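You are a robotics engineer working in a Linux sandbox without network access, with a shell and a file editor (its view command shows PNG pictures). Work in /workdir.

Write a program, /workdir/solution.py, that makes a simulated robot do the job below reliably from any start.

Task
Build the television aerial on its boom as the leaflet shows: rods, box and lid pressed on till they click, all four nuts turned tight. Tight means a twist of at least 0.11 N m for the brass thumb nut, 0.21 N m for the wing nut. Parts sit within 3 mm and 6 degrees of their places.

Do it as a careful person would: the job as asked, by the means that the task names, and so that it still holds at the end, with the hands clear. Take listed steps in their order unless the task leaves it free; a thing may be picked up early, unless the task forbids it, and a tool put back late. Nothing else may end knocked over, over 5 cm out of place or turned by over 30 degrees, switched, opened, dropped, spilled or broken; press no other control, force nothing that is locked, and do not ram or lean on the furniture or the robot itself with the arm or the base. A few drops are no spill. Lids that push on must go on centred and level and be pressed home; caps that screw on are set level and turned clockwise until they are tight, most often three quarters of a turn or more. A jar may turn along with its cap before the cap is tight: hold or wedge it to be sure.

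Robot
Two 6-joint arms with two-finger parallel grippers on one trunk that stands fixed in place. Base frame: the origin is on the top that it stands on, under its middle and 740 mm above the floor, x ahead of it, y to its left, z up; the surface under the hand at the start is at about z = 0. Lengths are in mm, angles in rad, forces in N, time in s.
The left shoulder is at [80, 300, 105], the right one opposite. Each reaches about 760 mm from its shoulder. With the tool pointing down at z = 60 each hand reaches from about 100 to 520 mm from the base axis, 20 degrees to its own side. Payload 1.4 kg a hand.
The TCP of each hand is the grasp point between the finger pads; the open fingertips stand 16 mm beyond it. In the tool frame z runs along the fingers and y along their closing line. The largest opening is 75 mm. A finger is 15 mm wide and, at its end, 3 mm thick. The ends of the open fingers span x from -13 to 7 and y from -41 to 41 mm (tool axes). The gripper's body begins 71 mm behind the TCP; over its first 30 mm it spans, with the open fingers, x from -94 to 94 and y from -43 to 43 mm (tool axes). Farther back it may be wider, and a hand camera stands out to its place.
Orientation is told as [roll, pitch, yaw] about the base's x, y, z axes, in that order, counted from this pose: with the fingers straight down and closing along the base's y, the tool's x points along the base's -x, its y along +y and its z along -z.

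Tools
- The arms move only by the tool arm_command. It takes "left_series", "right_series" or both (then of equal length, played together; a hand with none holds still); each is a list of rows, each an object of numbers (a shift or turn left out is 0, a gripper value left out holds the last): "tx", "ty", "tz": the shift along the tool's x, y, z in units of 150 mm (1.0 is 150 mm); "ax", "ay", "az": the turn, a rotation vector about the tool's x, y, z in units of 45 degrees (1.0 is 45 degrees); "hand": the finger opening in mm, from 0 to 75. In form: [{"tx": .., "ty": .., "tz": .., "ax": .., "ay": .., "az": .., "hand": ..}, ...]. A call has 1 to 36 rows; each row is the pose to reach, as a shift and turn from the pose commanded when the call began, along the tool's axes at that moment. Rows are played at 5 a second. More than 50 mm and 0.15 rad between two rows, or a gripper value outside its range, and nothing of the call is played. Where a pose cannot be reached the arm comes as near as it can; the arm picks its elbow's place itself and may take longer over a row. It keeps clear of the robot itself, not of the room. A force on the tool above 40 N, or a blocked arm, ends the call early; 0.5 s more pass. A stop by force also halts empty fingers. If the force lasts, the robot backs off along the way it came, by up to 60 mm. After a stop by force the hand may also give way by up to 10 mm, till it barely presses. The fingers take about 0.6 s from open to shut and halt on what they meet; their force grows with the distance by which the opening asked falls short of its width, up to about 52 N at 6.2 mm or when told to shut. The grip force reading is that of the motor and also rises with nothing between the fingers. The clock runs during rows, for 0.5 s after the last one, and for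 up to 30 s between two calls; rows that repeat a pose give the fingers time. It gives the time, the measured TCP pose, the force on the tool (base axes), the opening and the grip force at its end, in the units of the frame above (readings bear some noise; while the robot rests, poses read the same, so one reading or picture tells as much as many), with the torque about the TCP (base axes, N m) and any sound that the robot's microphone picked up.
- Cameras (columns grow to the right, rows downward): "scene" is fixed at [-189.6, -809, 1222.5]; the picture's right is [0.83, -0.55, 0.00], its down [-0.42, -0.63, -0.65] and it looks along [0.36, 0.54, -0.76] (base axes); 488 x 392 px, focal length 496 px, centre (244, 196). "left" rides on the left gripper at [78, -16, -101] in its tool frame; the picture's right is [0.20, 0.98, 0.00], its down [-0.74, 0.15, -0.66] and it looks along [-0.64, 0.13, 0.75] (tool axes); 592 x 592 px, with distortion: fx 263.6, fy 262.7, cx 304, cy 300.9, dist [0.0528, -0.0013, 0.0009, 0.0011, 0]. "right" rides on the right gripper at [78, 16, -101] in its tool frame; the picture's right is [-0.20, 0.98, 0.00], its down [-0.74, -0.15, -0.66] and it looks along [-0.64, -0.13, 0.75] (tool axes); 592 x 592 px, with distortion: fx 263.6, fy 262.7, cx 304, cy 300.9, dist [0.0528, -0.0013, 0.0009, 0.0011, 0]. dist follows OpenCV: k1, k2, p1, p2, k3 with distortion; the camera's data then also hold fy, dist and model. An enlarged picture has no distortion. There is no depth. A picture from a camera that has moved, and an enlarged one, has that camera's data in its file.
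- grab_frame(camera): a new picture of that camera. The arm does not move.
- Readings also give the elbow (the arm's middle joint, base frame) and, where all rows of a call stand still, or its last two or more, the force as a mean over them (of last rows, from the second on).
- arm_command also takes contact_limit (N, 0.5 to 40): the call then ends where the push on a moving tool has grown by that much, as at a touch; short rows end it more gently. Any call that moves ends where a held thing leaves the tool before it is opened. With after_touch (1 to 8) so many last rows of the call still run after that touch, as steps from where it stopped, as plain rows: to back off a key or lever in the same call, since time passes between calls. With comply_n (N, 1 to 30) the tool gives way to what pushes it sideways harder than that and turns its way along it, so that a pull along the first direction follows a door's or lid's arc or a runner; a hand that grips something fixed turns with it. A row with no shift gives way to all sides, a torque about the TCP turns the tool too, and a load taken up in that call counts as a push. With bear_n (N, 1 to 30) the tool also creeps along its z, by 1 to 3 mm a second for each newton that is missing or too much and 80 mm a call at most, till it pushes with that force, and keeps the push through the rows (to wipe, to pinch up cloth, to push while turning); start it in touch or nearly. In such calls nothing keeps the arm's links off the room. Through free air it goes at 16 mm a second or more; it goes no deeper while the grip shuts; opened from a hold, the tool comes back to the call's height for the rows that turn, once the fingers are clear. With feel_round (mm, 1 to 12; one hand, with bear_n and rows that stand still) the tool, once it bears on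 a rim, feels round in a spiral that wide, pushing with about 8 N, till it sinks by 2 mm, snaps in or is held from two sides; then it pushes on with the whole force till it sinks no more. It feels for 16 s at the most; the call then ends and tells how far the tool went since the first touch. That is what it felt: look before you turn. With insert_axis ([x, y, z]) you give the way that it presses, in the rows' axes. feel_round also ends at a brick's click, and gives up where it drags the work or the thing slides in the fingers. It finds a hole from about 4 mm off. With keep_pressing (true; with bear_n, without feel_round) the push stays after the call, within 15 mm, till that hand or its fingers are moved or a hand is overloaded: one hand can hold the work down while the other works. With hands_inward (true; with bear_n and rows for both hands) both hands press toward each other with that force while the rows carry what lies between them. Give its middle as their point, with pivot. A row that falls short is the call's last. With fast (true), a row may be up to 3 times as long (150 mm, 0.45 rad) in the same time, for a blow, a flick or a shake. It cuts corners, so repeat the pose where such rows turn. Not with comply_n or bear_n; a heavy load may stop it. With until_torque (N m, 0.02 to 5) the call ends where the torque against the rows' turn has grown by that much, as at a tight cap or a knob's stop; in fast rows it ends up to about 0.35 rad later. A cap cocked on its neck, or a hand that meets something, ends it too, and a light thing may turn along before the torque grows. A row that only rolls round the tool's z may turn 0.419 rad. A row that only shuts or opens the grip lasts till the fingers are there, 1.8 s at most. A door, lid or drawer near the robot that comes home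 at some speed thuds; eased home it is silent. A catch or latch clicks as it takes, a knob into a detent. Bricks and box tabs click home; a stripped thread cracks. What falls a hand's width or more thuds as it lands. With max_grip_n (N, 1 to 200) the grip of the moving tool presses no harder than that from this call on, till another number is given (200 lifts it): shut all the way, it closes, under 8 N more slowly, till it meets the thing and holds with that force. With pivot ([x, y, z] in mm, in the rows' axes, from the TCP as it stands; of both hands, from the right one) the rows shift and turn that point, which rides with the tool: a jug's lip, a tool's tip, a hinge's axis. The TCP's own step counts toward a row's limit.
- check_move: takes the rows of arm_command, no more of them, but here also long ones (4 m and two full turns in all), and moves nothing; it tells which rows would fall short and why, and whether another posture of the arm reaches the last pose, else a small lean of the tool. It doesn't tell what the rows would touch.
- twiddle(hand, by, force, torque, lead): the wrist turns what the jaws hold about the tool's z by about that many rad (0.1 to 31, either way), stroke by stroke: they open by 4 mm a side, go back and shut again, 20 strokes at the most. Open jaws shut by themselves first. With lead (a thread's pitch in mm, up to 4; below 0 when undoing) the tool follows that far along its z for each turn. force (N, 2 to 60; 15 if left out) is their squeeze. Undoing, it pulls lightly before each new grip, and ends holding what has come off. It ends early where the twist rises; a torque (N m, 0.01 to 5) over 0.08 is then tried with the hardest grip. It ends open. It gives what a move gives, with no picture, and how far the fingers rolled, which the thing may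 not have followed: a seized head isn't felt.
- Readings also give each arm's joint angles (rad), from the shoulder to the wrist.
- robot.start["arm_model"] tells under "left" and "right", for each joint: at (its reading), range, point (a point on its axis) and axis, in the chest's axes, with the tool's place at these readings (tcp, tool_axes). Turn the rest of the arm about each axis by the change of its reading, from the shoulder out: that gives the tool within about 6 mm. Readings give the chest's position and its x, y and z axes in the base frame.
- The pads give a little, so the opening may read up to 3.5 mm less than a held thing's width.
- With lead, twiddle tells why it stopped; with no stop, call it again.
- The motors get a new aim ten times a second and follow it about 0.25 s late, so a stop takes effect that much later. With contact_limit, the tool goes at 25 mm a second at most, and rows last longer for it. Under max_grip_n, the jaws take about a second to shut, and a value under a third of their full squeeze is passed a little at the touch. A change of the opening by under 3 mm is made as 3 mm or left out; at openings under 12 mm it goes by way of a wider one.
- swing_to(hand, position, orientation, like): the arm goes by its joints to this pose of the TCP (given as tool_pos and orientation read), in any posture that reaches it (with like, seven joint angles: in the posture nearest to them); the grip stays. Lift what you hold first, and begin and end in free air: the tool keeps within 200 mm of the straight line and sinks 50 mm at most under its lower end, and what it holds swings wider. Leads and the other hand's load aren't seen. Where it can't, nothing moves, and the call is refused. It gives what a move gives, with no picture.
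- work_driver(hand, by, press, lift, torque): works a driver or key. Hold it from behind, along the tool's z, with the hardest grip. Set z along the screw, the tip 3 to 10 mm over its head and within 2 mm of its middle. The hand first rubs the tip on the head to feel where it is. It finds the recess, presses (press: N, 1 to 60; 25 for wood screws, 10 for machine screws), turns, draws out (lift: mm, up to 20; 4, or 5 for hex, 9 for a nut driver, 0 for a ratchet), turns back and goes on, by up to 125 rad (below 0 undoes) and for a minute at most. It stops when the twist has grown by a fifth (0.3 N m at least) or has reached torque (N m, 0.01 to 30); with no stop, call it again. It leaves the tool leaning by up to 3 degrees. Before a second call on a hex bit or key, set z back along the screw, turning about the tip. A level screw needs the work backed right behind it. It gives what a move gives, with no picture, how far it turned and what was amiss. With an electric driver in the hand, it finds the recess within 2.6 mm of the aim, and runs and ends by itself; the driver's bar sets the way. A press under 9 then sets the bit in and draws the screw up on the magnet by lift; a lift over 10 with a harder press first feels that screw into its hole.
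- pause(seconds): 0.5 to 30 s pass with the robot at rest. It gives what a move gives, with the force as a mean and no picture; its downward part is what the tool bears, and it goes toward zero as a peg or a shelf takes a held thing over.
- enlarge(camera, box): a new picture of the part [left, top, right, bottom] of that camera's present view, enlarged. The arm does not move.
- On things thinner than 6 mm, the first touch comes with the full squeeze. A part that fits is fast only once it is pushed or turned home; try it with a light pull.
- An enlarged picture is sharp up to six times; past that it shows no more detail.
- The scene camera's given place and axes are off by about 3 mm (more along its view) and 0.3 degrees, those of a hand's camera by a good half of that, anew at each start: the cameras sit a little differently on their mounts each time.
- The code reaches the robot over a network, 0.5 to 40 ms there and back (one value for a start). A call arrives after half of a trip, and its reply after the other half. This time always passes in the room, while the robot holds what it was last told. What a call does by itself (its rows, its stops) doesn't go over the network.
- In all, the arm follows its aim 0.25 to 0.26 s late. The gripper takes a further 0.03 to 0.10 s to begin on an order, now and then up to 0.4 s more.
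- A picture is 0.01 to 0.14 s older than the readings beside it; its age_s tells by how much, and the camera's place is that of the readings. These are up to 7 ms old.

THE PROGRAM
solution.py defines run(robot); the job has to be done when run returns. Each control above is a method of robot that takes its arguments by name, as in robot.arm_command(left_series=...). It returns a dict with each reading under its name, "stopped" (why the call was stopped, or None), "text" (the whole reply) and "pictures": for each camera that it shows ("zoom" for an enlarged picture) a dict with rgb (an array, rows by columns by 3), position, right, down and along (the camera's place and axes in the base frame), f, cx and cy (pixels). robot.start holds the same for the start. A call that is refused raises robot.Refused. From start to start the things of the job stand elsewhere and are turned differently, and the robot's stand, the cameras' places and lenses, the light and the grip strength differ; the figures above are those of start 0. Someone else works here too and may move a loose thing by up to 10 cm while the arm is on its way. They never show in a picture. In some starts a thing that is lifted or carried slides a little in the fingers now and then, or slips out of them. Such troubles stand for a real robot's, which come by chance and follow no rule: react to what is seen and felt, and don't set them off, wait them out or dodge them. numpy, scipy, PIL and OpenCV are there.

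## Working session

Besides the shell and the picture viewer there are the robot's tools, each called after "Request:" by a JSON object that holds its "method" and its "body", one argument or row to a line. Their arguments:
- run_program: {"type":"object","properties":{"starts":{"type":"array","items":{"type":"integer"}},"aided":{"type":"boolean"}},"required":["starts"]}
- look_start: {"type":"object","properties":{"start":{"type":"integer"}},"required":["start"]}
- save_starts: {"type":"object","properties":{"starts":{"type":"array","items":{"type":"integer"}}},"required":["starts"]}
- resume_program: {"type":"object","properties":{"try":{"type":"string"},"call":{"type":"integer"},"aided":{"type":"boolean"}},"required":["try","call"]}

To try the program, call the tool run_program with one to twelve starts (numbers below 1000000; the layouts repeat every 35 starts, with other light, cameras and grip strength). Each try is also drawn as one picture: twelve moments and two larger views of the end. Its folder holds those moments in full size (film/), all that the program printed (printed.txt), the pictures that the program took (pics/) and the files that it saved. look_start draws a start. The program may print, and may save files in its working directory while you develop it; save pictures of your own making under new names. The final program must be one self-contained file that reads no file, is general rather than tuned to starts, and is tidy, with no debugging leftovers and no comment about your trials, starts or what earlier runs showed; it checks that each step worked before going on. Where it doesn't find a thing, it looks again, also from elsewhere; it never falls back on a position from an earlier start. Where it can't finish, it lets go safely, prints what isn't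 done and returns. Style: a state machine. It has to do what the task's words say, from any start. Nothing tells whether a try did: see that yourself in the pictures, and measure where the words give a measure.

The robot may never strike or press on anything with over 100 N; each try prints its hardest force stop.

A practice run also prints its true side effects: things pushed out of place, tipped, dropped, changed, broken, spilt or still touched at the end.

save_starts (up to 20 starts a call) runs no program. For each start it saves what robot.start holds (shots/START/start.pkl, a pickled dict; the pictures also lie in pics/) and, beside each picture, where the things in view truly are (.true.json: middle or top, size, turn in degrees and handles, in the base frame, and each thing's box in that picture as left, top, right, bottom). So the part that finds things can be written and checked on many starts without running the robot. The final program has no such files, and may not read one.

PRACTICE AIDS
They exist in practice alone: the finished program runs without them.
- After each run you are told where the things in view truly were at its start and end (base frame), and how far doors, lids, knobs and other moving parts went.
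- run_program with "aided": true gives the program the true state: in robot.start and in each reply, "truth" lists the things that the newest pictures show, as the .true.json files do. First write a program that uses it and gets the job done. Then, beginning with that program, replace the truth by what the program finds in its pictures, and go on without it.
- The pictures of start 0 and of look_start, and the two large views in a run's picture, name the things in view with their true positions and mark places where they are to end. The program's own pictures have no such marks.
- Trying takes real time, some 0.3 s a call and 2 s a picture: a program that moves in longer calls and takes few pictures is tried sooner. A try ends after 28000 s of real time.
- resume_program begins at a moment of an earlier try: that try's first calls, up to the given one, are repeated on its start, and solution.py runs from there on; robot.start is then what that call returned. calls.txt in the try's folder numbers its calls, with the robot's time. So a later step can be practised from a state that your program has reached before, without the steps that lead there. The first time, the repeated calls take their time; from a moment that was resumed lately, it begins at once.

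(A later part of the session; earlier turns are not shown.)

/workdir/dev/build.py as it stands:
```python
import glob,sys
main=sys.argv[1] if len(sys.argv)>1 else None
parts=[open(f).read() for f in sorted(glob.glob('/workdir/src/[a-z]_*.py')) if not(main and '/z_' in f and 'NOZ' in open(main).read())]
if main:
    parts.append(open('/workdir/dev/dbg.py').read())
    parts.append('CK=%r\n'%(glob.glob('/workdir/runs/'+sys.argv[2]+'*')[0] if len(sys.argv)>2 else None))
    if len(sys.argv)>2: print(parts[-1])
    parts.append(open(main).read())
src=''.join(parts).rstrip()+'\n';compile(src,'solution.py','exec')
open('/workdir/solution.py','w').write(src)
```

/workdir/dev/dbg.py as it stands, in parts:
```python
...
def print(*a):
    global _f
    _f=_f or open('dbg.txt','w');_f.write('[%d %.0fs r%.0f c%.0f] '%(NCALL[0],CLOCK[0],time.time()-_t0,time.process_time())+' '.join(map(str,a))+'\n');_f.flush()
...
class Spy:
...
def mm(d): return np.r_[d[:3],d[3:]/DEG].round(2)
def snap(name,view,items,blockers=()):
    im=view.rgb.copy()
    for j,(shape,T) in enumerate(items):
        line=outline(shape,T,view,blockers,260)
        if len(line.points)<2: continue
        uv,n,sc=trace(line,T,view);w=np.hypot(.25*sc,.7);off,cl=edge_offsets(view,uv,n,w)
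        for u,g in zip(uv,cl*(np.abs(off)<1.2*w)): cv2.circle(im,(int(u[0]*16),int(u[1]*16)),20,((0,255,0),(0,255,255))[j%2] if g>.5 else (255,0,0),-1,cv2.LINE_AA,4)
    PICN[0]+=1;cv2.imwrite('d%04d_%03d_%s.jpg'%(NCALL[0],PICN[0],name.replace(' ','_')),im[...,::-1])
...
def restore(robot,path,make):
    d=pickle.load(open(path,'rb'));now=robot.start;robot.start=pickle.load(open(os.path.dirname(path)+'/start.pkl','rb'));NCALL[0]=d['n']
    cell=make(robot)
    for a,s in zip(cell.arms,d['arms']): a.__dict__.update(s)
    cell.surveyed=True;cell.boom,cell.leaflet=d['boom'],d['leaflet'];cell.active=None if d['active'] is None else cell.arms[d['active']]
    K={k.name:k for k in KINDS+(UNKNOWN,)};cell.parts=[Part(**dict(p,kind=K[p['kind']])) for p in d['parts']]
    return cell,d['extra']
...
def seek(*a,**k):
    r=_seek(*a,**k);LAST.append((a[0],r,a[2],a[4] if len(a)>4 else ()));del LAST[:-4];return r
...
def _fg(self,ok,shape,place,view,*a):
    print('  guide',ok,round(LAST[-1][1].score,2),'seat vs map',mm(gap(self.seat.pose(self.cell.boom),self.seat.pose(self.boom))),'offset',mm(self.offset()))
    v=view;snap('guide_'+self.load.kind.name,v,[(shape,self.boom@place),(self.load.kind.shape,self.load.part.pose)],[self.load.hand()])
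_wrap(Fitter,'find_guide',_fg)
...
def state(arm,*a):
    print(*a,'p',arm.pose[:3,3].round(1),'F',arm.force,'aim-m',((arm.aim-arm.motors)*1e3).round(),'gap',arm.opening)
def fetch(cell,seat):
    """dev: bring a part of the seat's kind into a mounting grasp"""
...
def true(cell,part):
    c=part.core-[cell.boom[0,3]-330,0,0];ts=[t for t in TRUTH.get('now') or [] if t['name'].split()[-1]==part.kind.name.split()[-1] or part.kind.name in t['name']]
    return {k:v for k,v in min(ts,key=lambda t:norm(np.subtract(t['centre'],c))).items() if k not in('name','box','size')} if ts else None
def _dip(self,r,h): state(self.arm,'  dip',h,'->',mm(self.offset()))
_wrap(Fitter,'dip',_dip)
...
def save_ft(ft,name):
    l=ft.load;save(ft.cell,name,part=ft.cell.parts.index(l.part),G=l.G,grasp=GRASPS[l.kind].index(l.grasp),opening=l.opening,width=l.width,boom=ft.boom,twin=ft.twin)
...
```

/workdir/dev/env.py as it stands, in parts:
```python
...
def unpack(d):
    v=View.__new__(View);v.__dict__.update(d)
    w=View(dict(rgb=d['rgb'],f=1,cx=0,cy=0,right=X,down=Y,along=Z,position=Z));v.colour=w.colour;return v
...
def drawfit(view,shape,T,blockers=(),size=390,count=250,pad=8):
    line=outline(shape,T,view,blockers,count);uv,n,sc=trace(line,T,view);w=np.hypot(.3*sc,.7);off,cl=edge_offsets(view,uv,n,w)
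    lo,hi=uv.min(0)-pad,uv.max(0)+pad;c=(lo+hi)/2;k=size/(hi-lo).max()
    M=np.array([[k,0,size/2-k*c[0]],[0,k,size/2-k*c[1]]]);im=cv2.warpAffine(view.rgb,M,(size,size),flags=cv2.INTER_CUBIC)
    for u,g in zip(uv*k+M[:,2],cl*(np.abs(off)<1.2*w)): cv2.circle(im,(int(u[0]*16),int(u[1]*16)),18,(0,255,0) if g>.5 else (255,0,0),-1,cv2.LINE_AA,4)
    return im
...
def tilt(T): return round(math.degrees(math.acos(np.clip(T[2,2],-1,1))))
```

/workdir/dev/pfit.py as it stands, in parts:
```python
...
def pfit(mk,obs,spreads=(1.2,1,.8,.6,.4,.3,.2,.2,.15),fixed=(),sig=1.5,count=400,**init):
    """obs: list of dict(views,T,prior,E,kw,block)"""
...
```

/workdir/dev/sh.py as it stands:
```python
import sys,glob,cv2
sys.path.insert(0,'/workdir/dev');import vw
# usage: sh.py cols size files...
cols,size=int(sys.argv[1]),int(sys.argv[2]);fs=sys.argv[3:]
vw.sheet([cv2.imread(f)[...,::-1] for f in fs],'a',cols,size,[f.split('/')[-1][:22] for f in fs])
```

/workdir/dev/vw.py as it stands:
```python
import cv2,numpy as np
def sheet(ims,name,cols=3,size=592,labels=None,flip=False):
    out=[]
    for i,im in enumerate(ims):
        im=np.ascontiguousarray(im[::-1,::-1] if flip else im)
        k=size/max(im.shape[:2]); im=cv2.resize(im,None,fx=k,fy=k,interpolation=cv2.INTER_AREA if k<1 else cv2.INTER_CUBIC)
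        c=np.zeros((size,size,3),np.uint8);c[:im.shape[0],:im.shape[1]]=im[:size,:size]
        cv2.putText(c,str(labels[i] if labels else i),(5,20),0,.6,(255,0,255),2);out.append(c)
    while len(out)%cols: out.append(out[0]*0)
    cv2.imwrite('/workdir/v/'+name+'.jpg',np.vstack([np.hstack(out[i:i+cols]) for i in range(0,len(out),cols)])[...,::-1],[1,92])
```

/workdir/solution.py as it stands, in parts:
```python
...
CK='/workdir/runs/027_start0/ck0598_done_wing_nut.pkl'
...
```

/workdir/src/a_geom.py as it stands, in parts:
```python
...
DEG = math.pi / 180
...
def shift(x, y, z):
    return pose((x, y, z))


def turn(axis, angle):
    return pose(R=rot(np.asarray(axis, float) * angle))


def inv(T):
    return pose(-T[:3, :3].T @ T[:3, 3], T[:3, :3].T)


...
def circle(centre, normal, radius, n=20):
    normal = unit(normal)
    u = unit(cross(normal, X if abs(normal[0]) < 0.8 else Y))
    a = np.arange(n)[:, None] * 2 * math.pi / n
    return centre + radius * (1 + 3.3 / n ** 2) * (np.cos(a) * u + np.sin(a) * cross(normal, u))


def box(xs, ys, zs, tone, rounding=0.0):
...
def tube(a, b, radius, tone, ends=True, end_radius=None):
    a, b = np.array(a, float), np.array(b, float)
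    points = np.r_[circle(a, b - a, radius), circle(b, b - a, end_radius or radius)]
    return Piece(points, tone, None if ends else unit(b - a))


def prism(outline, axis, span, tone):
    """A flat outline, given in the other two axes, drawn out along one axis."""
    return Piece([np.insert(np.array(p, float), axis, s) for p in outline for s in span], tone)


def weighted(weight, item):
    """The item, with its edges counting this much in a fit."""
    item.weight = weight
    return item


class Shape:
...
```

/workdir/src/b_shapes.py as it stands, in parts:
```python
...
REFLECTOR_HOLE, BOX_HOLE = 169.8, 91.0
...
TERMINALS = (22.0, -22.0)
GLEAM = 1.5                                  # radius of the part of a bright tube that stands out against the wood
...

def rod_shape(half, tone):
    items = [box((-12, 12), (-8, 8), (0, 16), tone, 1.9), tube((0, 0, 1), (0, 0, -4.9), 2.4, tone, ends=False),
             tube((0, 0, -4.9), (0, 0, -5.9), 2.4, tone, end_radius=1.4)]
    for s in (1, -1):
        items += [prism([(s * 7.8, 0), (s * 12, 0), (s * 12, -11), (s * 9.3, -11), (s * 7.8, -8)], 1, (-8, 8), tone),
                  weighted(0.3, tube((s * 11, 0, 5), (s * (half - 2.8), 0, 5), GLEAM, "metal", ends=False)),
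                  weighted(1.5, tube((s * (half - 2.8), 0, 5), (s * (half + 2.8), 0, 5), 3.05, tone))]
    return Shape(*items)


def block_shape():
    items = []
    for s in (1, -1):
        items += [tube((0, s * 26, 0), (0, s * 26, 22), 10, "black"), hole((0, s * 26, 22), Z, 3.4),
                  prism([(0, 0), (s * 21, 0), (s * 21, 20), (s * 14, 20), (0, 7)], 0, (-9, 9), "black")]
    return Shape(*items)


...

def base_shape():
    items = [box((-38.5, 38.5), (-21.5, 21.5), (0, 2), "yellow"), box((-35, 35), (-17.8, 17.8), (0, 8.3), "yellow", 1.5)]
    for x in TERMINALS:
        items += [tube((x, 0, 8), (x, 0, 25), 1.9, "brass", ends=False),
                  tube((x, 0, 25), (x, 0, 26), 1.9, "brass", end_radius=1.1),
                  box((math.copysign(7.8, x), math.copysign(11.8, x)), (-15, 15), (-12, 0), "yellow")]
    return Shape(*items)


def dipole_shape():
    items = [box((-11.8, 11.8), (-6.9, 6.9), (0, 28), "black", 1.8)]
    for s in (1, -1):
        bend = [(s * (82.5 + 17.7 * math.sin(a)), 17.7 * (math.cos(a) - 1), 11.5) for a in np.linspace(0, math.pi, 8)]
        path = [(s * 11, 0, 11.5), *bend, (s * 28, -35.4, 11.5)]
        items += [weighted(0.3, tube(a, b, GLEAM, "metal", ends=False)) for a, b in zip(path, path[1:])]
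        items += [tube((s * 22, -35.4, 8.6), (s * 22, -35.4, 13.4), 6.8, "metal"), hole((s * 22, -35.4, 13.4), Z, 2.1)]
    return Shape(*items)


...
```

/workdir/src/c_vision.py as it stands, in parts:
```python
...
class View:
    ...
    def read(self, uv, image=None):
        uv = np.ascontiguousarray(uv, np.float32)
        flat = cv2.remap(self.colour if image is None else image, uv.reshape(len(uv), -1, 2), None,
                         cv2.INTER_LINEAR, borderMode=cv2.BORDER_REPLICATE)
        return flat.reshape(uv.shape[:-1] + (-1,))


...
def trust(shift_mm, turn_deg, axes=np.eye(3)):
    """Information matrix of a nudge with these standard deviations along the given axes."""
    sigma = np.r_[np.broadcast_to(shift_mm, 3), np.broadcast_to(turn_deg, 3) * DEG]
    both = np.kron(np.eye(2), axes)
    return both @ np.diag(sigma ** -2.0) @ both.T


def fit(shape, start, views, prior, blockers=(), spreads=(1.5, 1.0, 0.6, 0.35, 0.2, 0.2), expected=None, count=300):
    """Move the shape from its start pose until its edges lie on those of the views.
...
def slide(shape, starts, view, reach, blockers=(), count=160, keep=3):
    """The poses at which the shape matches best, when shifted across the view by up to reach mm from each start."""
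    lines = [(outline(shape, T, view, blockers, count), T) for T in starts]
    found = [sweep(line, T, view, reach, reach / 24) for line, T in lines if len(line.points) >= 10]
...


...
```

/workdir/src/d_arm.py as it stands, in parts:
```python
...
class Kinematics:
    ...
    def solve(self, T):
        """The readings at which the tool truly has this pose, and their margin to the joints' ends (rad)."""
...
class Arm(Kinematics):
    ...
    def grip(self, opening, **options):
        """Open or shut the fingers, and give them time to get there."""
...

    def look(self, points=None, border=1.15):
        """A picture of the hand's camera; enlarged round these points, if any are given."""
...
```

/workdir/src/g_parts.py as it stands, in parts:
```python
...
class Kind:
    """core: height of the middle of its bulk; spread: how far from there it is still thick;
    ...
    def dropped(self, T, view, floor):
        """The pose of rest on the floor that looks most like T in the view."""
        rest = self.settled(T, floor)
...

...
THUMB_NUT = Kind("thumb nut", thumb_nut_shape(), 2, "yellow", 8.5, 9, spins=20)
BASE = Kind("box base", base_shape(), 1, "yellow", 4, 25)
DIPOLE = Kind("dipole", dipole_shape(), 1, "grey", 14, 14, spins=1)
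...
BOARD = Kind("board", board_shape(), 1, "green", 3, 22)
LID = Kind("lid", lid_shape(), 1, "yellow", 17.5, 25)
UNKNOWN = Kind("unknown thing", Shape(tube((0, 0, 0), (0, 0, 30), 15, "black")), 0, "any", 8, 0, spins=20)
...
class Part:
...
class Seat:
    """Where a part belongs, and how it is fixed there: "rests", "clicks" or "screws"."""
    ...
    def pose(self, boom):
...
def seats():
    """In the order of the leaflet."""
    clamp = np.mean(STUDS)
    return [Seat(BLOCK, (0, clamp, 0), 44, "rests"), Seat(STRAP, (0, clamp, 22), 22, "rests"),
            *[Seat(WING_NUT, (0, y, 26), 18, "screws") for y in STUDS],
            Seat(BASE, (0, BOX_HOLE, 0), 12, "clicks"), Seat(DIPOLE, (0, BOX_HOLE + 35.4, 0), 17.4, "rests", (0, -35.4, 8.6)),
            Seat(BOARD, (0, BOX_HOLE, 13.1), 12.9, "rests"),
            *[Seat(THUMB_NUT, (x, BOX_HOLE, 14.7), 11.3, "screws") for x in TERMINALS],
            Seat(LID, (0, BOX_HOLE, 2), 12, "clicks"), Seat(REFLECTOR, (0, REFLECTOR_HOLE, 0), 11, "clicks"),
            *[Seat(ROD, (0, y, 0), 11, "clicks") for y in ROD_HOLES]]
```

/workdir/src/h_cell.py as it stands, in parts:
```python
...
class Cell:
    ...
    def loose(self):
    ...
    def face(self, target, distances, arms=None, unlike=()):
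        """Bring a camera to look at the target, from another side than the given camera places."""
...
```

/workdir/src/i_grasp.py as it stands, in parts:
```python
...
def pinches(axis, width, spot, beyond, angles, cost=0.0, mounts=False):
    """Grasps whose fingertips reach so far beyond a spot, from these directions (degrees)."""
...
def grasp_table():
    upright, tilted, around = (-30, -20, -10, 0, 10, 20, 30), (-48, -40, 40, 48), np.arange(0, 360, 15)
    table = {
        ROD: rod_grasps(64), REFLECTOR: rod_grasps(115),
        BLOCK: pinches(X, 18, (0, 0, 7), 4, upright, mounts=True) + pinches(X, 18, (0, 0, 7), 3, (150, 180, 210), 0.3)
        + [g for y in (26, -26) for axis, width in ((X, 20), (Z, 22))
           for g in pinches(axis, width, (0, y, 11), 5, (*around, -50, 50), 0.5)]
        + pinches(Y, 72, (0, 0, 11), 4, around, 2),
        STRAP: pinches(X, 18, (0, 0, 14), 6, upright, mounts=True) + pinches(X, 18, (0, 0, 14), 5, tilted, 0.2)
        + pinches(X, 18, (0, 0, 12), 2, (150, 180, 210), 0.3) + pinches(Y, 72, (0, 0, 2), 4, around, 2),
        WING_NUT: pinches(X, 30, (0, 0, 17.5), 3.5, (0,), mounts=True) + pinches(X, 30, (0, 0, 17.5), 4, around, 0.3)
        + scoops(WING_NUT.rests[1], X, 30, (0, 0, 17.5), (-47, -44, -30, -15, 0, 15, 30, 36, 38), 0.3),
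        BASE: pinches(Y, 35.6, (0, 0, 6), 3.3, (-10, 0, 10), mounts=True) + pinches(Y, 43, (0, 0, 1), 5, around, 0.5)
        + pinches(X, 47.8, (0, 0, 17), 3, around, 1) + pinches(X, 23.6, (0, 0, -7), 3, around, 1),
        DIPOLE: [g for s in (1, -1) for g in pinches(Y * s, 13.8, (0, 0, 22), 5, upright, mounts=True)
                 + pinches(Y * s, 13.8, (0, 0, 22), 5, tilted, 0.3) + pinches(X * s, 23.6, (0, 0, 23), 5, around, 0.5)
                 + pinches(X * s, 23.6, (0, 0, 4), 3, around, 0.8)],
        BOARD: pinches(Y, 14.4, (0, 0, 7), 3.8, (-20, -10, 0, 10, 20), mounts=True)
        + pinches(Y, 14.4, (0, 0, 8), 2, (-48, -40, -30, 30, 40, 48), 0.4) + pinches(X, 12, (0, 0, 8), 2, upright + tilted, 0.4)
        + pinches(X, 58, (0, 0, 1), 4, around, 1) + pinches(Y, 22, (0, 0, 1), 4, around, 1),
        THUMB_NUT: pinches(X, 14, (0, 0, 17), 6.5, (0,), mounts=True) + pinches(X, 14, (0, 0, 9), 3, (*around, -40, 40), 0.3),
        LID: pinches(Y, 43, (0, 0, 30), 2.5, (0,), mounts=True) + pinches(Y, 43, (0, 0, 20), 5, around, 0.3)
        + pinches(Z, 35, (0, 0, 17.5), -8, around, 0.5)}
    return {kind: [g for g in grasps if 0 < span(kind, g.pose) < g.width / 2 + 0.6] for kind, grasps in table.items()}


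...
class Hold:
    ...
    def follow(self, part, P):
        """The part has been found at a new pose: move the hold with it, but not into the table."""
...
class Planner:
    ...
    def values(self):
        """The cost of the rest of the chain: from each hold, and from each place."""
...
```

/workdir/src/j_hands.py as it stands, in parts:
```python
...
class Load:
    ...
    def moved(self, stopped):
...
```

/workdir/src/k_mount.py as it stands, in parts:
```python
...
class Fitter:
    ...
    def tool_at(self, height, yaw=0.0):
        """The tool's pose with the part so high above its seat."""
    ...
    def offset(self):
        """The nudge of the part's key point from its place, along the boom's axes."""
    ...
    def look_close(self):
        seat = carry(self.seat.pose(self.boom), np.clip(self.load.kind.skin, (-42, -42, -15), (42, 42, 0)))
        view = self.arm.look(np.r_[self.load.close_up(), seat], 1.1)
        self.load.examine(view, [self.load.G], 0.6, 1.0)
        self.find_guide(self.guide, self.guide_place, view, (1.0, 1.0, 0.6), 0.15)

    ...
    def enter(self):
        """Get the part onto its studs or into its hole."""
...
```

View /workdir/v/a.jpg

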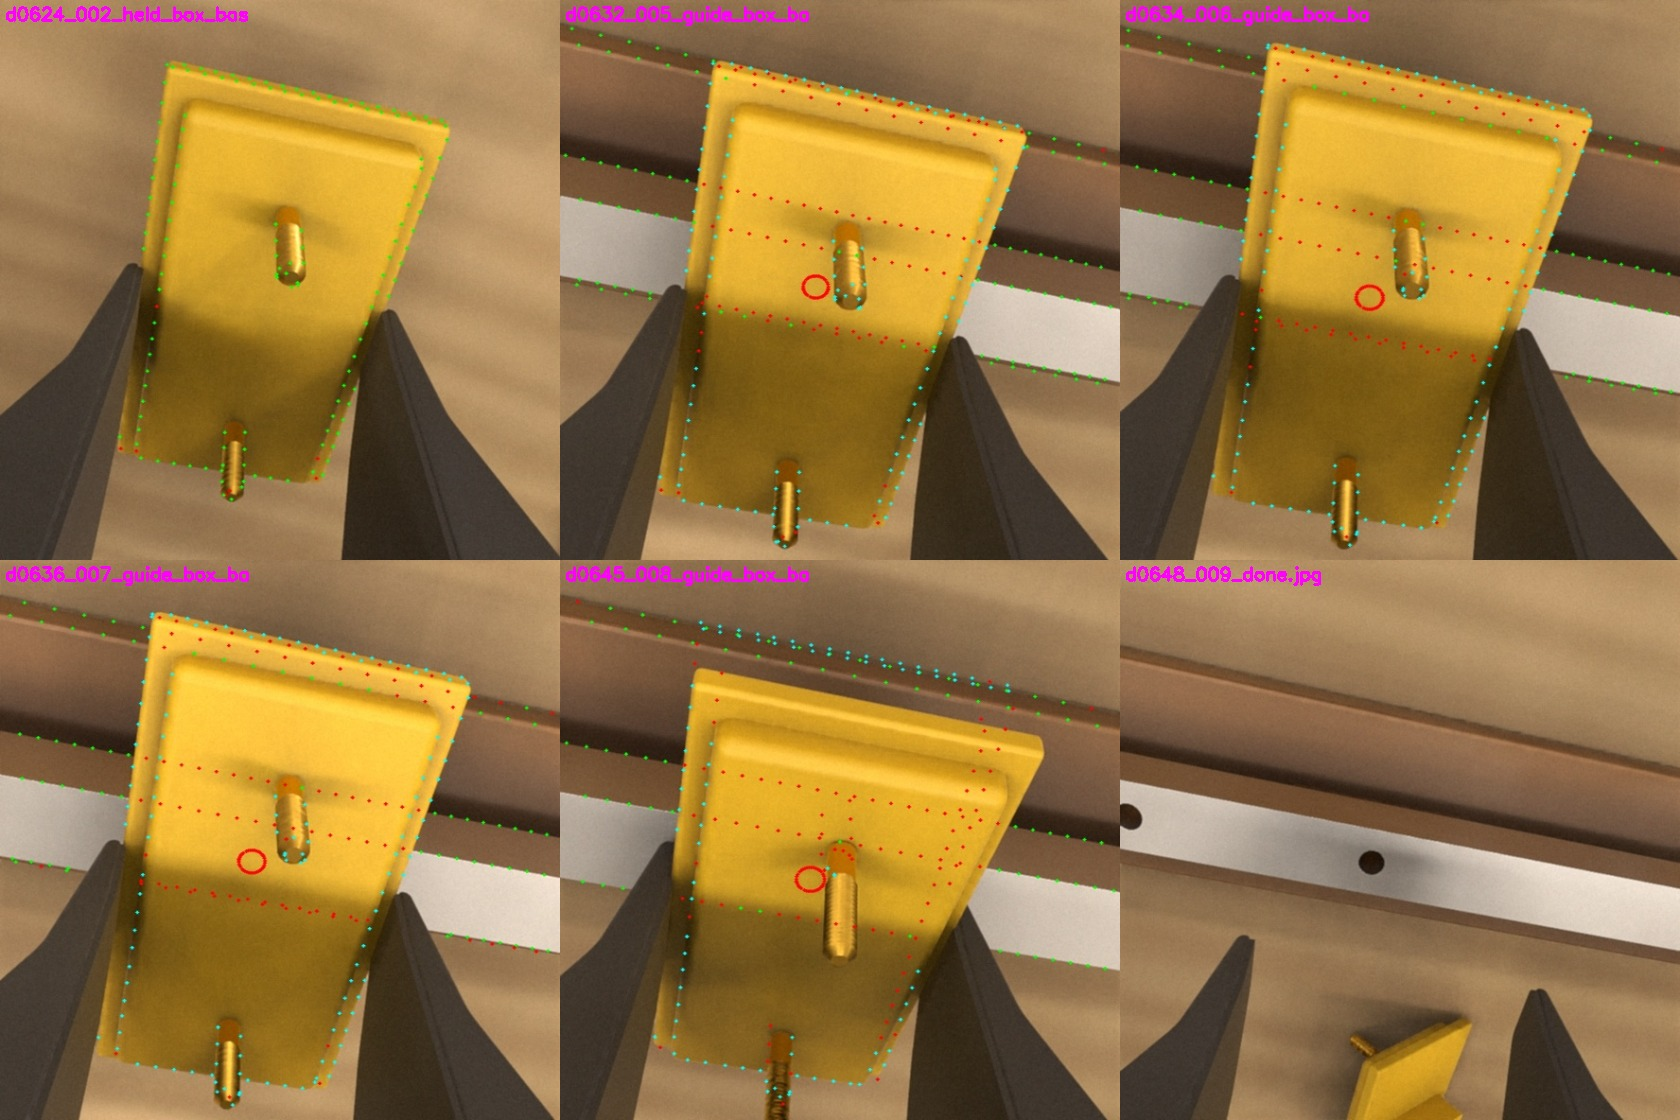

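```bash
cd /workdir && cat > dev/m10.py <<'E'
# NOZ
def run(robot):
    robot=Spy(robot);cell,e=restore(robot,CK,Hands);t=np.array([432.,134,12]);seen=[]
    cell.parts=[p for p in cell.parts if p.kind is not BASE]+[Part(UNKNOWN,shift(432,134,0))];L=[]
    for k in range(6):
        try: arm=cell.face(t,(175,200),unlike=seen)
        except Trouble as e: print(e);continue
        v=arm.look(t+circle((0,0,0),Z,48),1.1);seen.append(v.pose[:3,3]);snap('base',v,[]);L.append(v)
    pickle.dump([dict(rgb=v.rgb,f=v.f,centre=v.centre,pose=v.pose) for v in L],open('views.pkl','wb'))
E
python dev/build.py dev/m10.py 028_start0/ck0648
```

```text
CK='/workdir/runs/028_start0/ck0648_done_box_base.pkl'
```

Request:
{"method": "resume_program", "body": {
  "try": "028_start0",
  "call": 648,
  "aided": true
}}

```text
start 0: the program ran to its end; ended at 1245 s after 15 calls; force stops 0; side effects: none; picture: runs/029_start0/film.png
truly, at the start (base frame, mm): folded dipole middle [476.0, 504.0, 11.0], turned -149.0 degrees; matching board middle [478.0, 52.0, 7.0], turned -87.0 degrees; mast clamp block middle [227.0, 440.0, 11.0], turned 176.0 degrees; mast clamp strap middle [687.0, 407.0, 8.0], turned 54.0 degrees; short aerial rod middle [195.0, -409.0, 8.0], turned 138.0 degrees; short aerial rod middle [196.0, -222.0, 8.0], turned -12.0 degrees; short aerial rod middle [444.0, -271.0, 8.0], turned 22.0 degrees; short aerial rod middle [582.0, -336.0, 8.0], turned 149.0 degrees; short aerial rod middle [331.0, -394.0, 8.0], turned 36.0 degrees; short aerial rod middle [587.0, -437.0, 8.0], turned -104.0 degrees; short aerial rod middle [184.0, 0.0, 8.0], turned -176.0 degrees; short aerial rod middle [416.0, -127.0, 8.0], turned -11.0 degrees; long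 reflector rod middle [160.0, 204.0, 8.0], turned -6.0 degrees; junction box base middle [457.0, 291.0, 19.0], turned -83.0 degrees; brass thumb nut middle [484.0, -77.0, 9.0], turned 167.0 degrees; junction box lid middle [494.0, 162.0, 18.0], turned 69.0 degrees
truly, at the end (base frame, mm): folded dipole middle [476.0, 504.0, 11.0], turned -149.0 degrees; matching board middle [478.0, 52.0, 7.0], turned -87.0 degrees; mast clamp block middle [330.0, 257.0, 42.0], turned 90.0 degrees; mast clamp strap middle [330.0, 257.0, 61.0], turned -90.0 degrees; short aerial rod middle [195.0, -409.0, 8.0], turned 138.0 degrees; short aerial rod middle [196.0, -222.0, 8.0], turned -12.0 degrees; short aerial rod middle [444.0, -271.0, 8.0], turned 22.0 degrees; short aerial rod middle [582.0, -336.0, 8.0], turned 149.0 degrees; short aerial rod middle [331.0, -394.0, 8.0], turned 36.0 degrees; short aerial rod middle [587.0, -437.0, 8.0], turned -104.0 degrees; short aerial rod middle [184.0, 0.0, 8.0], turned -176.0 degrees; short aerial rod middle [416.0, -127.0, 8.0], turned -11.0 degrees; long reflector rod middle [160.0, 204.0, 8.0], turned -6.0 degrees; junction box base middle [425.0, 132.0, 14.0], turned -92.0 degrees; brass thumb nut middle [258.0, -124.0, 9.0], turned -39.0 degrees; junction box lid middle [494.0, 162.0, 18.0], turned 69.0 degrees
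```

```bash
cd /workdir && python dev/sh.py 3 560 runs/029_start0/d0*base.jpg; ls v | head -50
```

```text
a.jpg
a.png
b.jpg
boomfit.pkl
boomfit2.pkl
boompar.pkl
boompar2.pkl
leaf.png
p0.png
p1.png
p2.png
p3.png
p4.png
```

View /workdir/v/a.jpg

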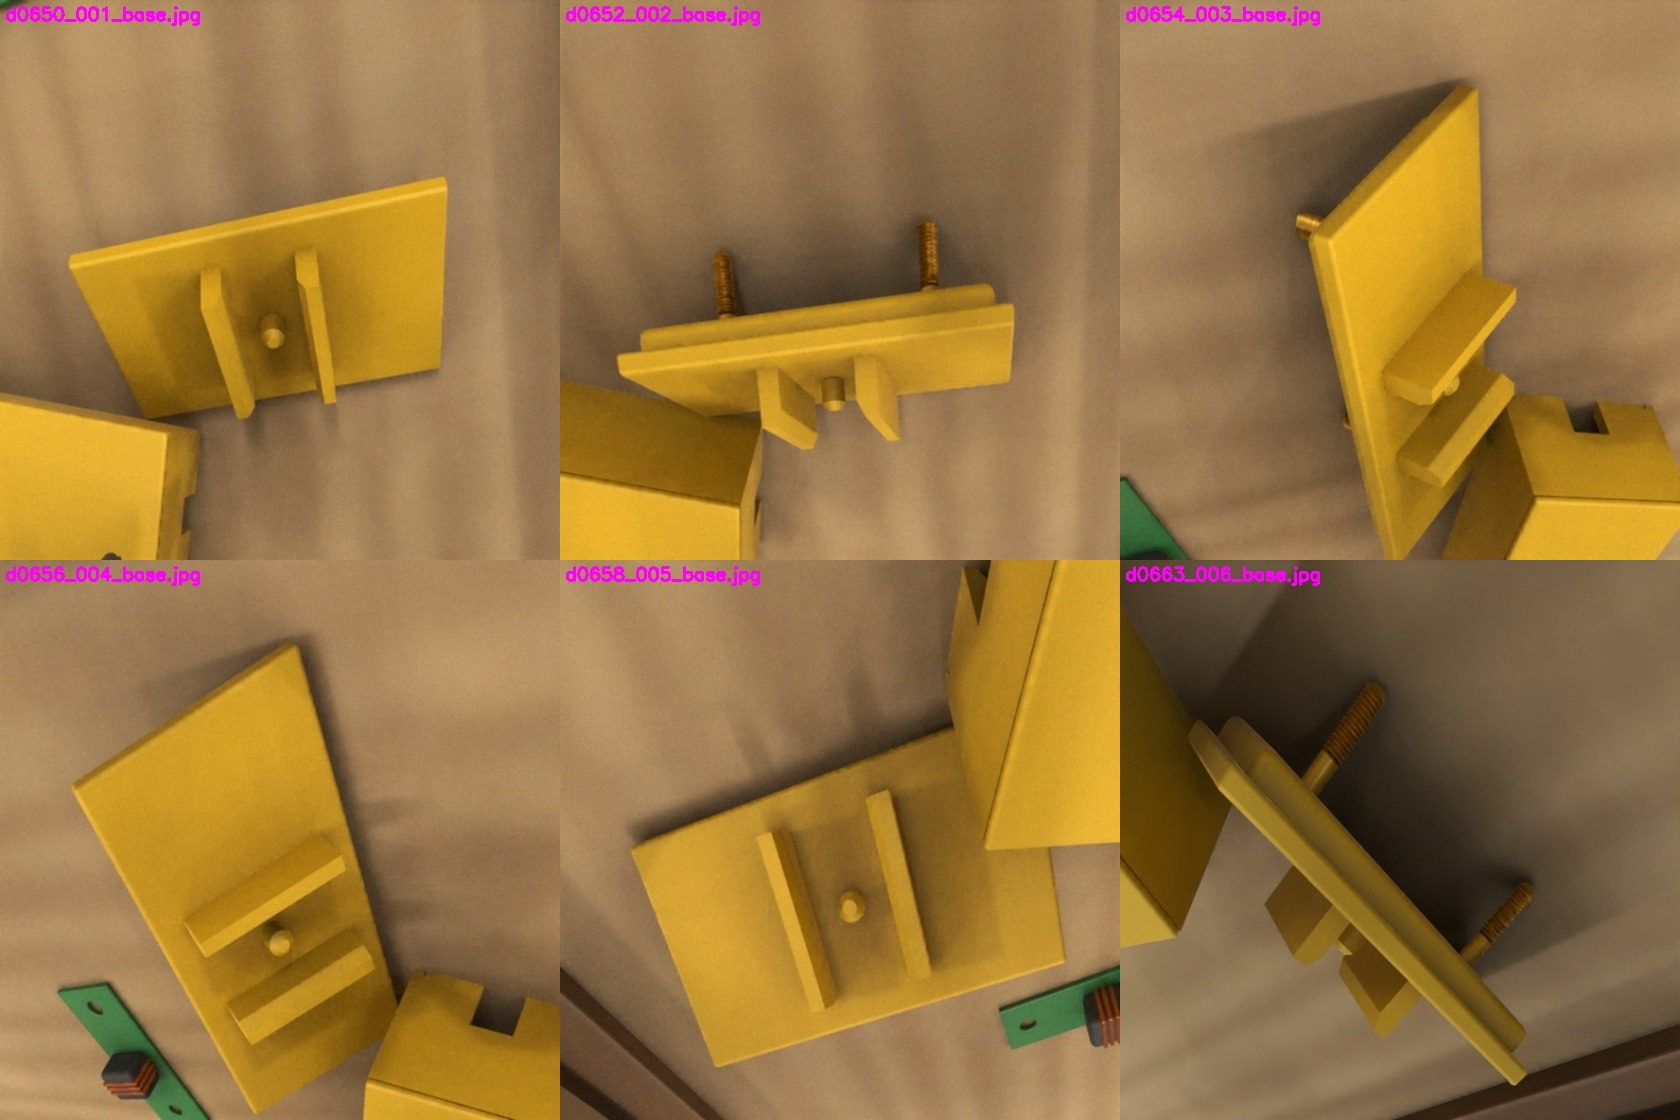

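```bash
cd /workdir && cat dev/pfit.py | head -70; cat dev/env.py; python - <<'E'
import json,glob
for f in sorted(glob.glob('/workdir/shots/0/pics/*.true.json'))[:3]:
    for t in json.load(open(f)):
        print(t['name'],t.get('size'))
E
```

```text
import inspect
def tool_pose(r,s): return pose(r[s+'_tool_pos'],Rotation.from_euler('xyz',r[s+'_orientation']).as_matrix()@DOWN)
def nearest(shape,P,W):
    a,b=shape.edges[:,:3],shape.edges[:,3:6];d=b-a;L=(d*d).sum(1)+1e-12
    t=np.clip(((P@d.T)-(a*d).sum(1))/L,0,1)
    Q=a[None]+t[...,None]*d[None]
    dist=np.linalg.norm(Q-P[:,None],axis=2)+.05*(1-np.abs(W@(d/np.sqrt(L)[:,None]).T))
    return Q[np.arange(len(P)),dist.argmin(1)]
def pfit(mk,obs,spreads=(1.2,1,.8,.6,.4,.3,.2,.2,.15),fixed=(),sig=1.5,count=400,**init):
    """obs: list of dict(views,T,prior,E,kw,block)"""
    par={k:p.default for k,p in inspect.signature(mk).parameters.items()};par.update(init)
    names=[k for k in par if isinstance(par[k],float) and k not in fixed];p0=np.array([par[k] for k in names])
    for sp in spreads:
        cache={}
        def sh(k,kw):
            key=(k,str(kw))
            if key not in cache: cache[key]=mk(**{**par,**kw,**({k:par[k]+.03} if k else {})})
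            return cache[key]
        H=np.eye(len(names))/sig**2;g=(p0-[par[k] for k in names])/sig**2;back=[];sc=[]
        for o in obs:
            S=sh(None,o.get('kw',{}));T=o['T'];A=o['prior'].copy();a=o['prior']@gap(T,o.get('E',T));Bm=np.zeros((6,len(names)))
            for vi,v in enumerate(o['views']):
                if 'kws' in o: o['kw']=o['kws'][vi];S=sh(None,o['kw'])
                line=outline(S,T,v,o.get('block',()),count)
                if len(line.points)<5: continue
                uv,n,scale=trace(line,T,v);w=np.hypot(sp*scale,.7);off,clear=edge_offsets(v,uv,n,w)
                J=slopes(line,T,v,n);gm=J[:,:3]@T[:3,:3]
                Jp=np.stack([np.einsum('ij,ij->i',gm,nearest(sh(k,o.get('kw',{})),line.points,line.ways)-line.points)/.03 for k in names],1)
                Jp=np.clip(Jp,-2.5*scale[:,None],2.5*scale[:,None])
                wt=clear/(1+(off/(1.5*w))**2)**2/(np.hypot(.06*scale,.25)**2*count/100)
                A+=(J.T*wt)@J;a+=J.T@(wt*off);Bm+=(J.T*wt)@Jp;H+=(Jp.T*wt)@Jp;g+=Jp.T@(wt*off)
                o['score']=np.mean(clear*(abs(off)<1.2*w));sc.append(o['score'])
            Ai=np.linalg.inv(A);H-=Bm.T@Ai@Bm;g-=Bm.T@Ai@a;back.append((Ai,a,Bm))
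        d=np.linalg.solve(H,g)
        for k,x in zip(names,d): par[k]+=float(x)
        for o,(Ai,a,Bm) in zip(obs,back): o['T']=nudge(o['T'],Ai@(a-Bm@d))
    sd=np.sqrt(np.diag(np.linalg.inv(H)))
    print(mk.__name__,'score %.2f'%np.mean(sc),', '.join(f'{k}={par[k]:.2f}'+('?' if s>.2 else '') for k,s in zip(names,sd)))
    return par
import sys,pickle,glob,time,json,os
sys.path.insert(0,'/workdir/dev')
for _f in sorted(glob.glob('/workdir/src/[a-y]_*.py')): exec(compile(open(_f).read(),_f,'exec'))
from vw import sheet
np.set_printoptions(precision=2,suppress=True,linewidth=160)
def draw(view,items,blockers=(),k=1,count=500,crop=None):
    im=cv2.resize(view.rgb,None,fx=k,fy=k,interpolation=cv2.INTER_CUBIC) if k!=1 else view.rgb.copy()
    cols=[(0,255,0),(255,0,255),(0,255,255),(255,0,0),(0,0,255)]
    for j,(shape,T) in enumerate(items):
        line=outline(shape,T,view,blockers,count)
        if len(line.points)==0: continue
        for u in (trace(line,T,view)[0]+.5)*k-.5: cv2.circle(im,(int(u[0]*16),int(u[1]*16)),14,cols[j%5],-1,cv2.LINE_AA,4)
    return im
def rectify(view,T,xs,ys,z,res):
    x,y=np.meshgrid(np.arange(*xs,res),np.arange(*ys,res))
    uv=view.project(carry(T,np.stack([x,y,x*0+z],-1)))
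    return cv2.remap(view.rgb,uv.astype(np.float32),None,cv2.INTER_CUBIC)
def unpack(d):
    v=View.__new__(View);v.__dict__.update(d)
    w=View(dict(rgb=d['rgb'],f=1,cx=0,cy=0,right=X,down=Y,along=Z,position=Z));v.colour=w.colour;return v
def lastrun(k=-1): return sorted(glob.glob('/workdir/runs/*'))[k]
def survey(r):
    l=pickle.load(open(f'/workdir/runs/{r}/log.pkl','rb'));l['v']=[unpack(v[4]) for v in l['views']];return l
SURVEYS=['014_start1','015_start5','016_start0','016_start3','016_start8','016_start14']
NAMES={'short aerial rod':ROD,'long reflector rod':REFLECTOR,'mast clamp block':BLOCK,'mast clamp strap':STRAP,'wing nut':WING_NUT,'brass thumb nut':THUMB_NUT,'junction box base':BASE,'folded dipole':DIPOLE,'matching board':BOARD,'junction box lid':LID}
def drawfit(view,shape,T,blockers=(),size=390,count=250,pad=8):
    line=outline(shape,T,view,blockers,count);uv,n,sc=trace(line,T,view);w=np.hypot(.3*sc,.7);off,cl=edge_offsets(view,uv,n,w)
    lo,hi=uv.min(0)-pad,uv.max(0)+pad;c=(lo+hi)/2;k=size/(hi-lo).max()
    M=np.array([[k,0,size/2-k*c[0]],[0,k,size/2-k*c[1]]]);im=cv2.warpAffine(view.rgb,M,(size,size),flags=cv2.INTER_CUBIC)
    for u,g in zip(uv*k+M[:,2],cl*(np.abs(off)<1.2*w)): cv2.circle(im,(int(u[0]*16),int(u[1]*16)),18,(0,255,0) if g>.5 else (255,0,0),-1,cv2.LINE_AA,4)
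    return im
def gather(kind,S=None,runs=None,border=90,thr=.45):
    obs=[];S=S or kind.shape
    for r in runs or SURVEYS:
        l=survey(r)
        for t in l['truth'].values():
            if NAMES.get(t['name']) is not kind: continue
            c=np.array(t['centre'])+[l['boom'][0,3]-330,0,0]
            for (side,q,P,m,_),v in zip(l['views'],l['v']):
                if not v.inside(v.project(c[None]),border).all() or gripper(75).hides(carry(inv(P),c[None]),carry(inv(P),v.pose[:3,3]),15)[0]: continue
                rest=kind.rests[1] if t['tilt']>45 else kind.rests[0];best=None
                for y in (0,90,180,-90):
                    T=shift(c[0],c[1],0)@turn(Z,(t['yaw']+y)*DEG)@rest
                    for T0 in slide(S,[T],v,12):
                        T0=kind.dropped(T0,v,0)
                        f=fit(S,T0,[v],trust((8,8,1.2),(.5,.5,10)),(),np.geomspace(2.5,.3,6),count=200)
                        if best is None or f.score>best.score: best=f;E=T0
                if best and best.score>thr: obs.append(dict(views=[v],T=best.pose,E=E,prior=trust((8,8,1.2),(.5,.5,10)),score=best.score))
    return obs
def offline(ck):
    exec(open('/workdir/dev/dbg.py').read().split('def listing')[0].replace('def print','def _p'),globals())
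    class R: start={};Refused=Exception
    return restore(R(),glob.glob('/workdir/runs/'+ck+'*')[0],Hands)[0]
def tilt(T): return round(math.degrees(math.acos(np.clip(T[2,2],-1,1))))Traceback (most recent call last):
  File "<stdin>", line 4, in <module>
TypeError: string indices must be integers, not 'str'
```

```bash
cd /workdir && export OMP_NUM_THREADS=1 OPENBLAS_NUM_THREADS=1 && cat > dev/t40.py <<'E'
exec(open('/workdir/dev/env.py').read());exec(open('/workdir/dev/pfit.py').read())
V=[unpack(dict(d,size=np.array(d['rgb'].shape[1::-1]),dist=np.zeros(5))) for d in pickle.load(open('/workdir/runs/029_start0/views.pkl','rb'))]
def mk(L=38.5,W=21.5,zb=-1.0,zt=2.,l=35.,w=17.8,h=8.3,sx=22.,sh=26.,li=7.8,lo=11.8,lw=15.,ld=12.,ch=3.,cw=1.5,pr=2.4,pl=6.,pe=8.,sr=1.9):
    items=[box((-L,L),(-W,W),(zb,zt),"yellow"),box((-l,l),(-w,w),(0,h),"yellow",1.5),tube((0,0,0),(0,0,-pl),pr,"yellow",ends=False),tube((0,0,-pl),(0,0,-pe),pr,"yellow",end_radius=.8)]
    for s in (1,-1):
        items+=[tube((s*sx,0,8),(s*sx,0,sh-1),sr,"brass",ends=False),tube((s*sx,0,sh-1),(s*sx,0,sh),sr,"brass",end_radius=1.1),prism([(s*li,0),(s*lo,0),(s*lo,-ld),(s*(li+cw),-ld),(s*li,ch-ld)],1,(-lw,lw),"yellow")]
    return Shape(*items)
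S=mk();best=[]
rest=[r for r in BASE.rests if r[2,2]<-.3];print([tilt(r) for r in BASE.rests])
for r in rest:
  for yaw in range(0,360,10):
    T=shift(432,134,0)@turn(Z,yaw*DEG)@r
    for T0 in slide(S,[T],V[4],15,keep=1):
        f=fit(S,BASE.dropped(T0,V[4],0),[V[4]],trust(5,4),spreads=(3,2,1.5,1,.6,.3));best.append((f.score,f.pose))
T=max(best,key=lambda b:b[0])[1];print(max(b[0] for b in best),tilt(T))
obs=[]
for v in V:
    f=seek(S,T,v,np.linalg.inv(trust(2,1.)));print(round(f.score,2));obs.append(dict(views=[v],T=f.pose,E=T,prior=trust(2,.7)))
par=pfit(mk,obs,fixed=('L','zt'))
S=mk(**par);sheet([drawfit(o['views'][0],S,o['T'],size=520,count=400) for o in obs],'a',3,520)
E
python dev/t40.py; python - <<'E'
import json,glob
d=json.load(open(sorted(glob.glob('/workdir/shots/0/pics/*scene*.true.json'))[0]));print(type(d),list(d)[:5])
for t in (d['things'] if 'things' in d else d.values()): print(t['name'],t.get('size'))
E
```

```text
[0, 62, 122, 132]
0.8109322546877795 133
0.82
0.64
0.63
0.78
0.78
0.8
mk score 0.82 W=21.41, zb=-1.23, l=34.56, w=17.24, h=7.81, sx=22.20, sh=25.58, li=7.80, lo=12.15, lw=15.11, ld=12.66, ch=3.22?, cw=1.48, pr=2.46, pl=6.28, pe=7.67, sr=1.71
<class 'dict'> ['time_s', 'things']
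folded dipole [49.0, 208.0, 28.0]
matching board [22.0, 58.0, 13.0]
mast clamp block [72.0, 20.0, 22.0]
mast clamp strap [72.0, 20.0, 16.0]
short aerial rod [16.0, 128.0, 27.0]
short aerial rod [16.0, 128.0, 27.0]
short aerial rod [16.0, 128.0, 27.0]
short aerial rod [16.0, 128.0, 27.0]
short aerial rod [16.0, 128.0, 27.0]
short aerial rod [16.0, 128.0, 27.0]
short aerial rod [16.0, 128.0, 27.0]
short aerial rod [16.0, 128.0, 27.0]
long reflector rod [16.0, 230.0, 27.0]
junction box base [43.0, 77.0, 38.0]
brass thumb nut [14.0, 14.0, 17.0]
junction box lid [43.0, 77.0, 35.0]
```

View /workdir/v/a.jpg

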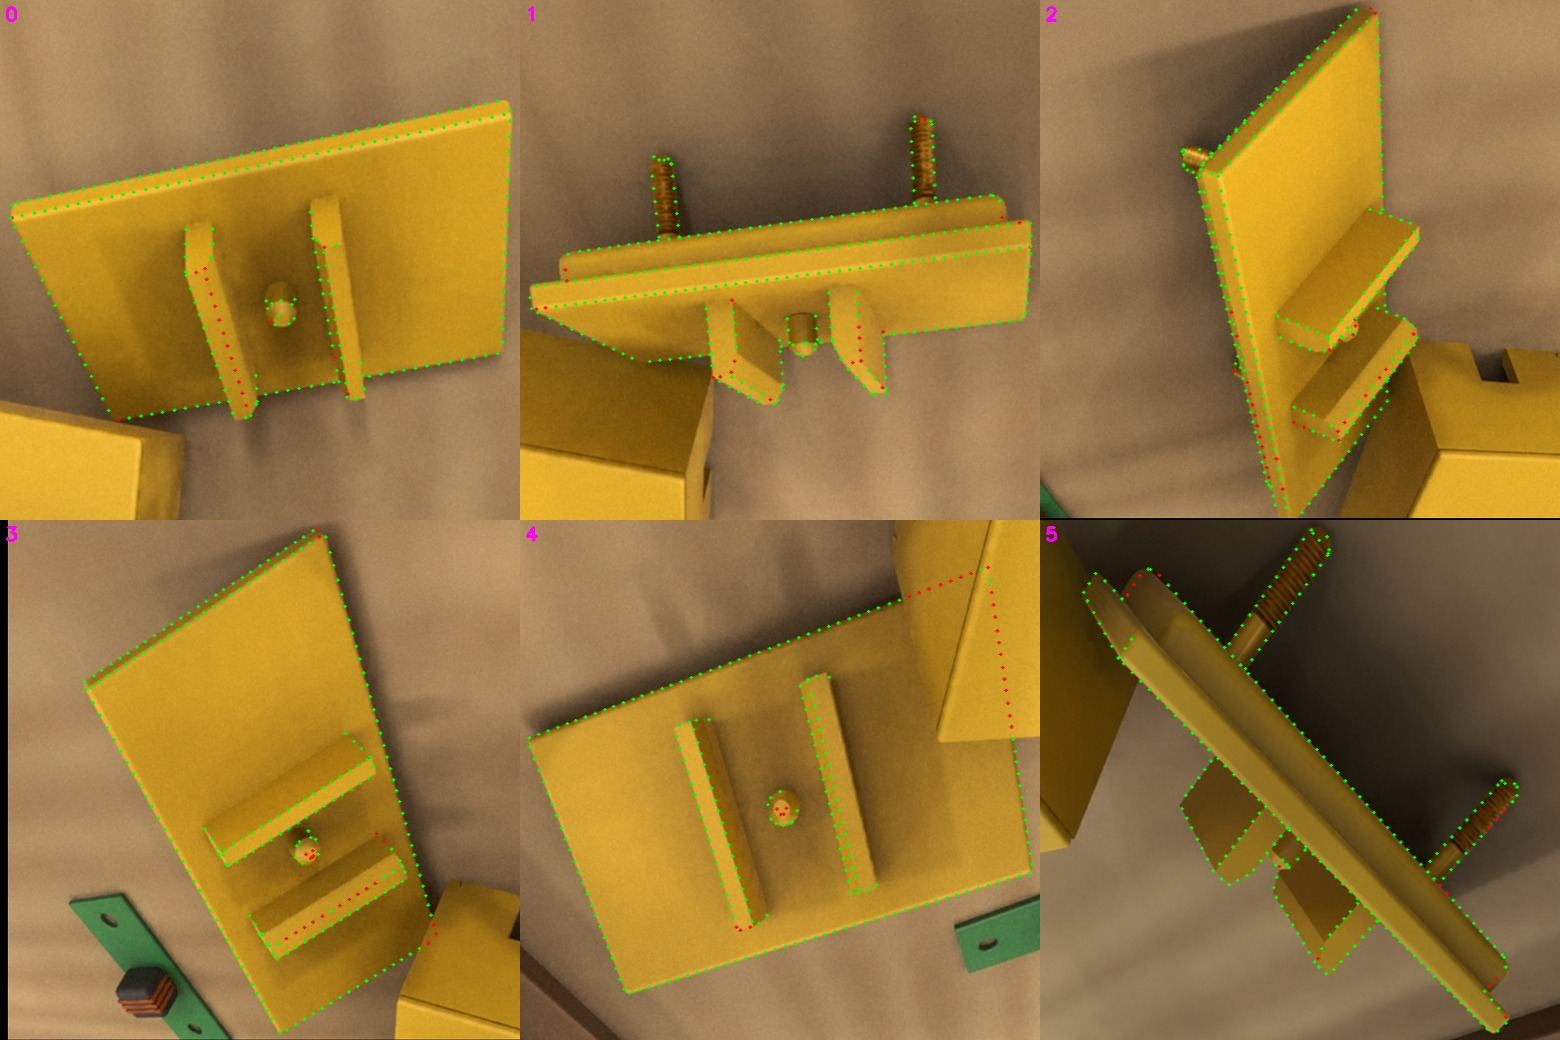

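```bash
cd /workdir && python - <<'E'
p='src/b_shapes.py';s=open(p).read()
old=s[s.index("def rod_shape"):s.index("def block_shape")]
new='''def clip(half, tone):
    """The two legs that go astride the boom, and the peg between them."""
    legs = [prism([(s * 7.8, 0), (s * 12, 0), (s * 12, -11), (s * 9.3, -11), (s * 7.8, -8)], 1, (-half, half), tone)
            for s in (1, -1)]
    return [*legs, tube((0, 0, 1), (0, 0, -4.9), 2.4, tone, ends=False), tube((0, 0, -4.9), (0, 0, -6), 2.4, tone, end_radius=1.2)]


def rod_shape(half, tone):
    items = [box((-12, 12), (-8, 8), (0, 16), tone, 1.9), *clip(8, tone)]
    for s in (1, -1):
        items += [weighted(0.3, tube((s * 11, 0, 5), (s * (half - 2.8), 0, 5), GLEAM, "metal", ends=False)),
                  weighted(1.5, tube((s * (half - 2.8), 0, 5), (s * (half + 2.8), 0, 5), 3.05, tone))]
    return Shape(*items)


'''
s=s.replace(old,new)
old=s[s.index("def base_shape"):s.index("def dipole_shape")]
new='''def base_shape():
    items = [box((-38.5, 38.5), (-21.5, 21.5), (0, 3), "yellow"), box((-34.7, 34.7), (-17.4, 17.4), (0.5, 9), "yellow", 1.2)]
    for x in TERMINALS:
        items += [tube((x, 0, 8), (x, 0, 26), 1.8, "brass", ends=False), tube((x, 0, 26), (x, 0, 27), 1.8, "brass", end_radius=1.1)]
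    return Shape(*items, *clip(15, "yellow"))


'''
s=s.replace(old,new);open(p,'w').write(s)
p='src/g_parts.py';s=open(p).read()
s=s.replace('''Seat(BASE, (0, BOX_HOLE, 0), 12, "clicks"), Seat(DIPOLE, (0, BOX_HOLE + 35.4, 0), 17.4, "rests", (0, -35.4, 8.6)),
            Seat(BOARD, (0, BOX_HOLE, 13.1), 12.9, "rests"),
            *[Seat(THUMB_NUT, (x, BOX_HOLE, 14.7), 11.3, "screws") for x in TERMINALS],
            Seat(LID, (0, BOX_HOLE, 2), 12, "clicks")''','''Seat(BASE, (0, BOX_HOLE, 0), 11, "clicks"), Seat(DIPOLE, (0, BOX_HOLE + 35.4, 0.4), 18, "rests", (0, -35.4, 8.6)),
            Seat(BOARD, (0, BOX_HOLE, 13.8), 13.2, "rests"),
            *[Seat(THUMB_NUT, (x, BOX_HOLE, 15.4), 11.6, "screws") for x in TERMINALS],
            Seat(LID, (0, BOX_HOLE, 3), 12, "clicks")''')
s=s.replace('BASE = Kind("box base", base_shape(), 1, "yellow", 4, 25)','BASE = Kind("box base", base_shape(), 1, "yellow", 5, 25)')
open(p,'w').write(s)
p='src/i_grasp.py';s=open(p).read()
s=s.replace("BASE: pinches(Y, 35.6, (0, 0, 6), 3.3, (-10, 0, 10), mounts=True) + pinches(Y, 43, (0, 0, 1), 5, around, 0.5)","BASE: pinches(Y, 43, (0, 0, 1.5), 1, (-10, 0, 10), mounts=True) + pinches(Y, 43, (0, 0, 1.5), 5, around, 0.5)")
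open(p,'w').write(s)
p='src/k_mount.py';s=open(p).read()
s=s.replace("view, (1.0, 1.0, 0.6), 0.15)","view, (1.0, 1.0, 0.1), 0.1)")
open(p,'w').write(s)
p='dev/dbg.py';s=open(p).read()
s=s.replace("'offset',mm(self.offset()))\n    v=view","'offset',mm(self.offset()),tr(self.cell,self.load.part))\n    v=view")
s=s.replace("def _dip(self","def tr(cell,part):\n    t=true(cell,part);return t and ('TRUE',[int(x) for x in t['centre']],t['yaw'],t['tilt'])\ndef _dip(self")
open(p,'w').write(s)
E
cat > dev/m11.py <<'E'
# NOZ
def run(robot):
    robot=Spy(robot);cell,e=restore(robot,CK,Hands);S=seats();n=sum(p.mounted for p in cell.parts);seat=S[n]
    for p in cell.loose():
        if p.kind is BASE: p.pose=p.pose@shift(0,0,-1.1)
    ft=fetch(cell,seat);arm=ft.arm;save_ft(ft,'held');arm.grip(0,max_grip_n=200);ft.enter()
    for force in (2,4,6,8,11):
        q=arm.solve(ft.tool_at(max(ft.height-2,-1)))[0];arm.follow([q,q],push=-force*Z);ft.load.moved(None);state(arm,'push',force);ft.look_close()
    save_ft(ft,'pushed')
E
python dev/build.py dev/m11.py 027_start0/ck0598
```

```text
CK='/workdir/runs/027_start0/ck0598_done_wing_nut.pkl'
```

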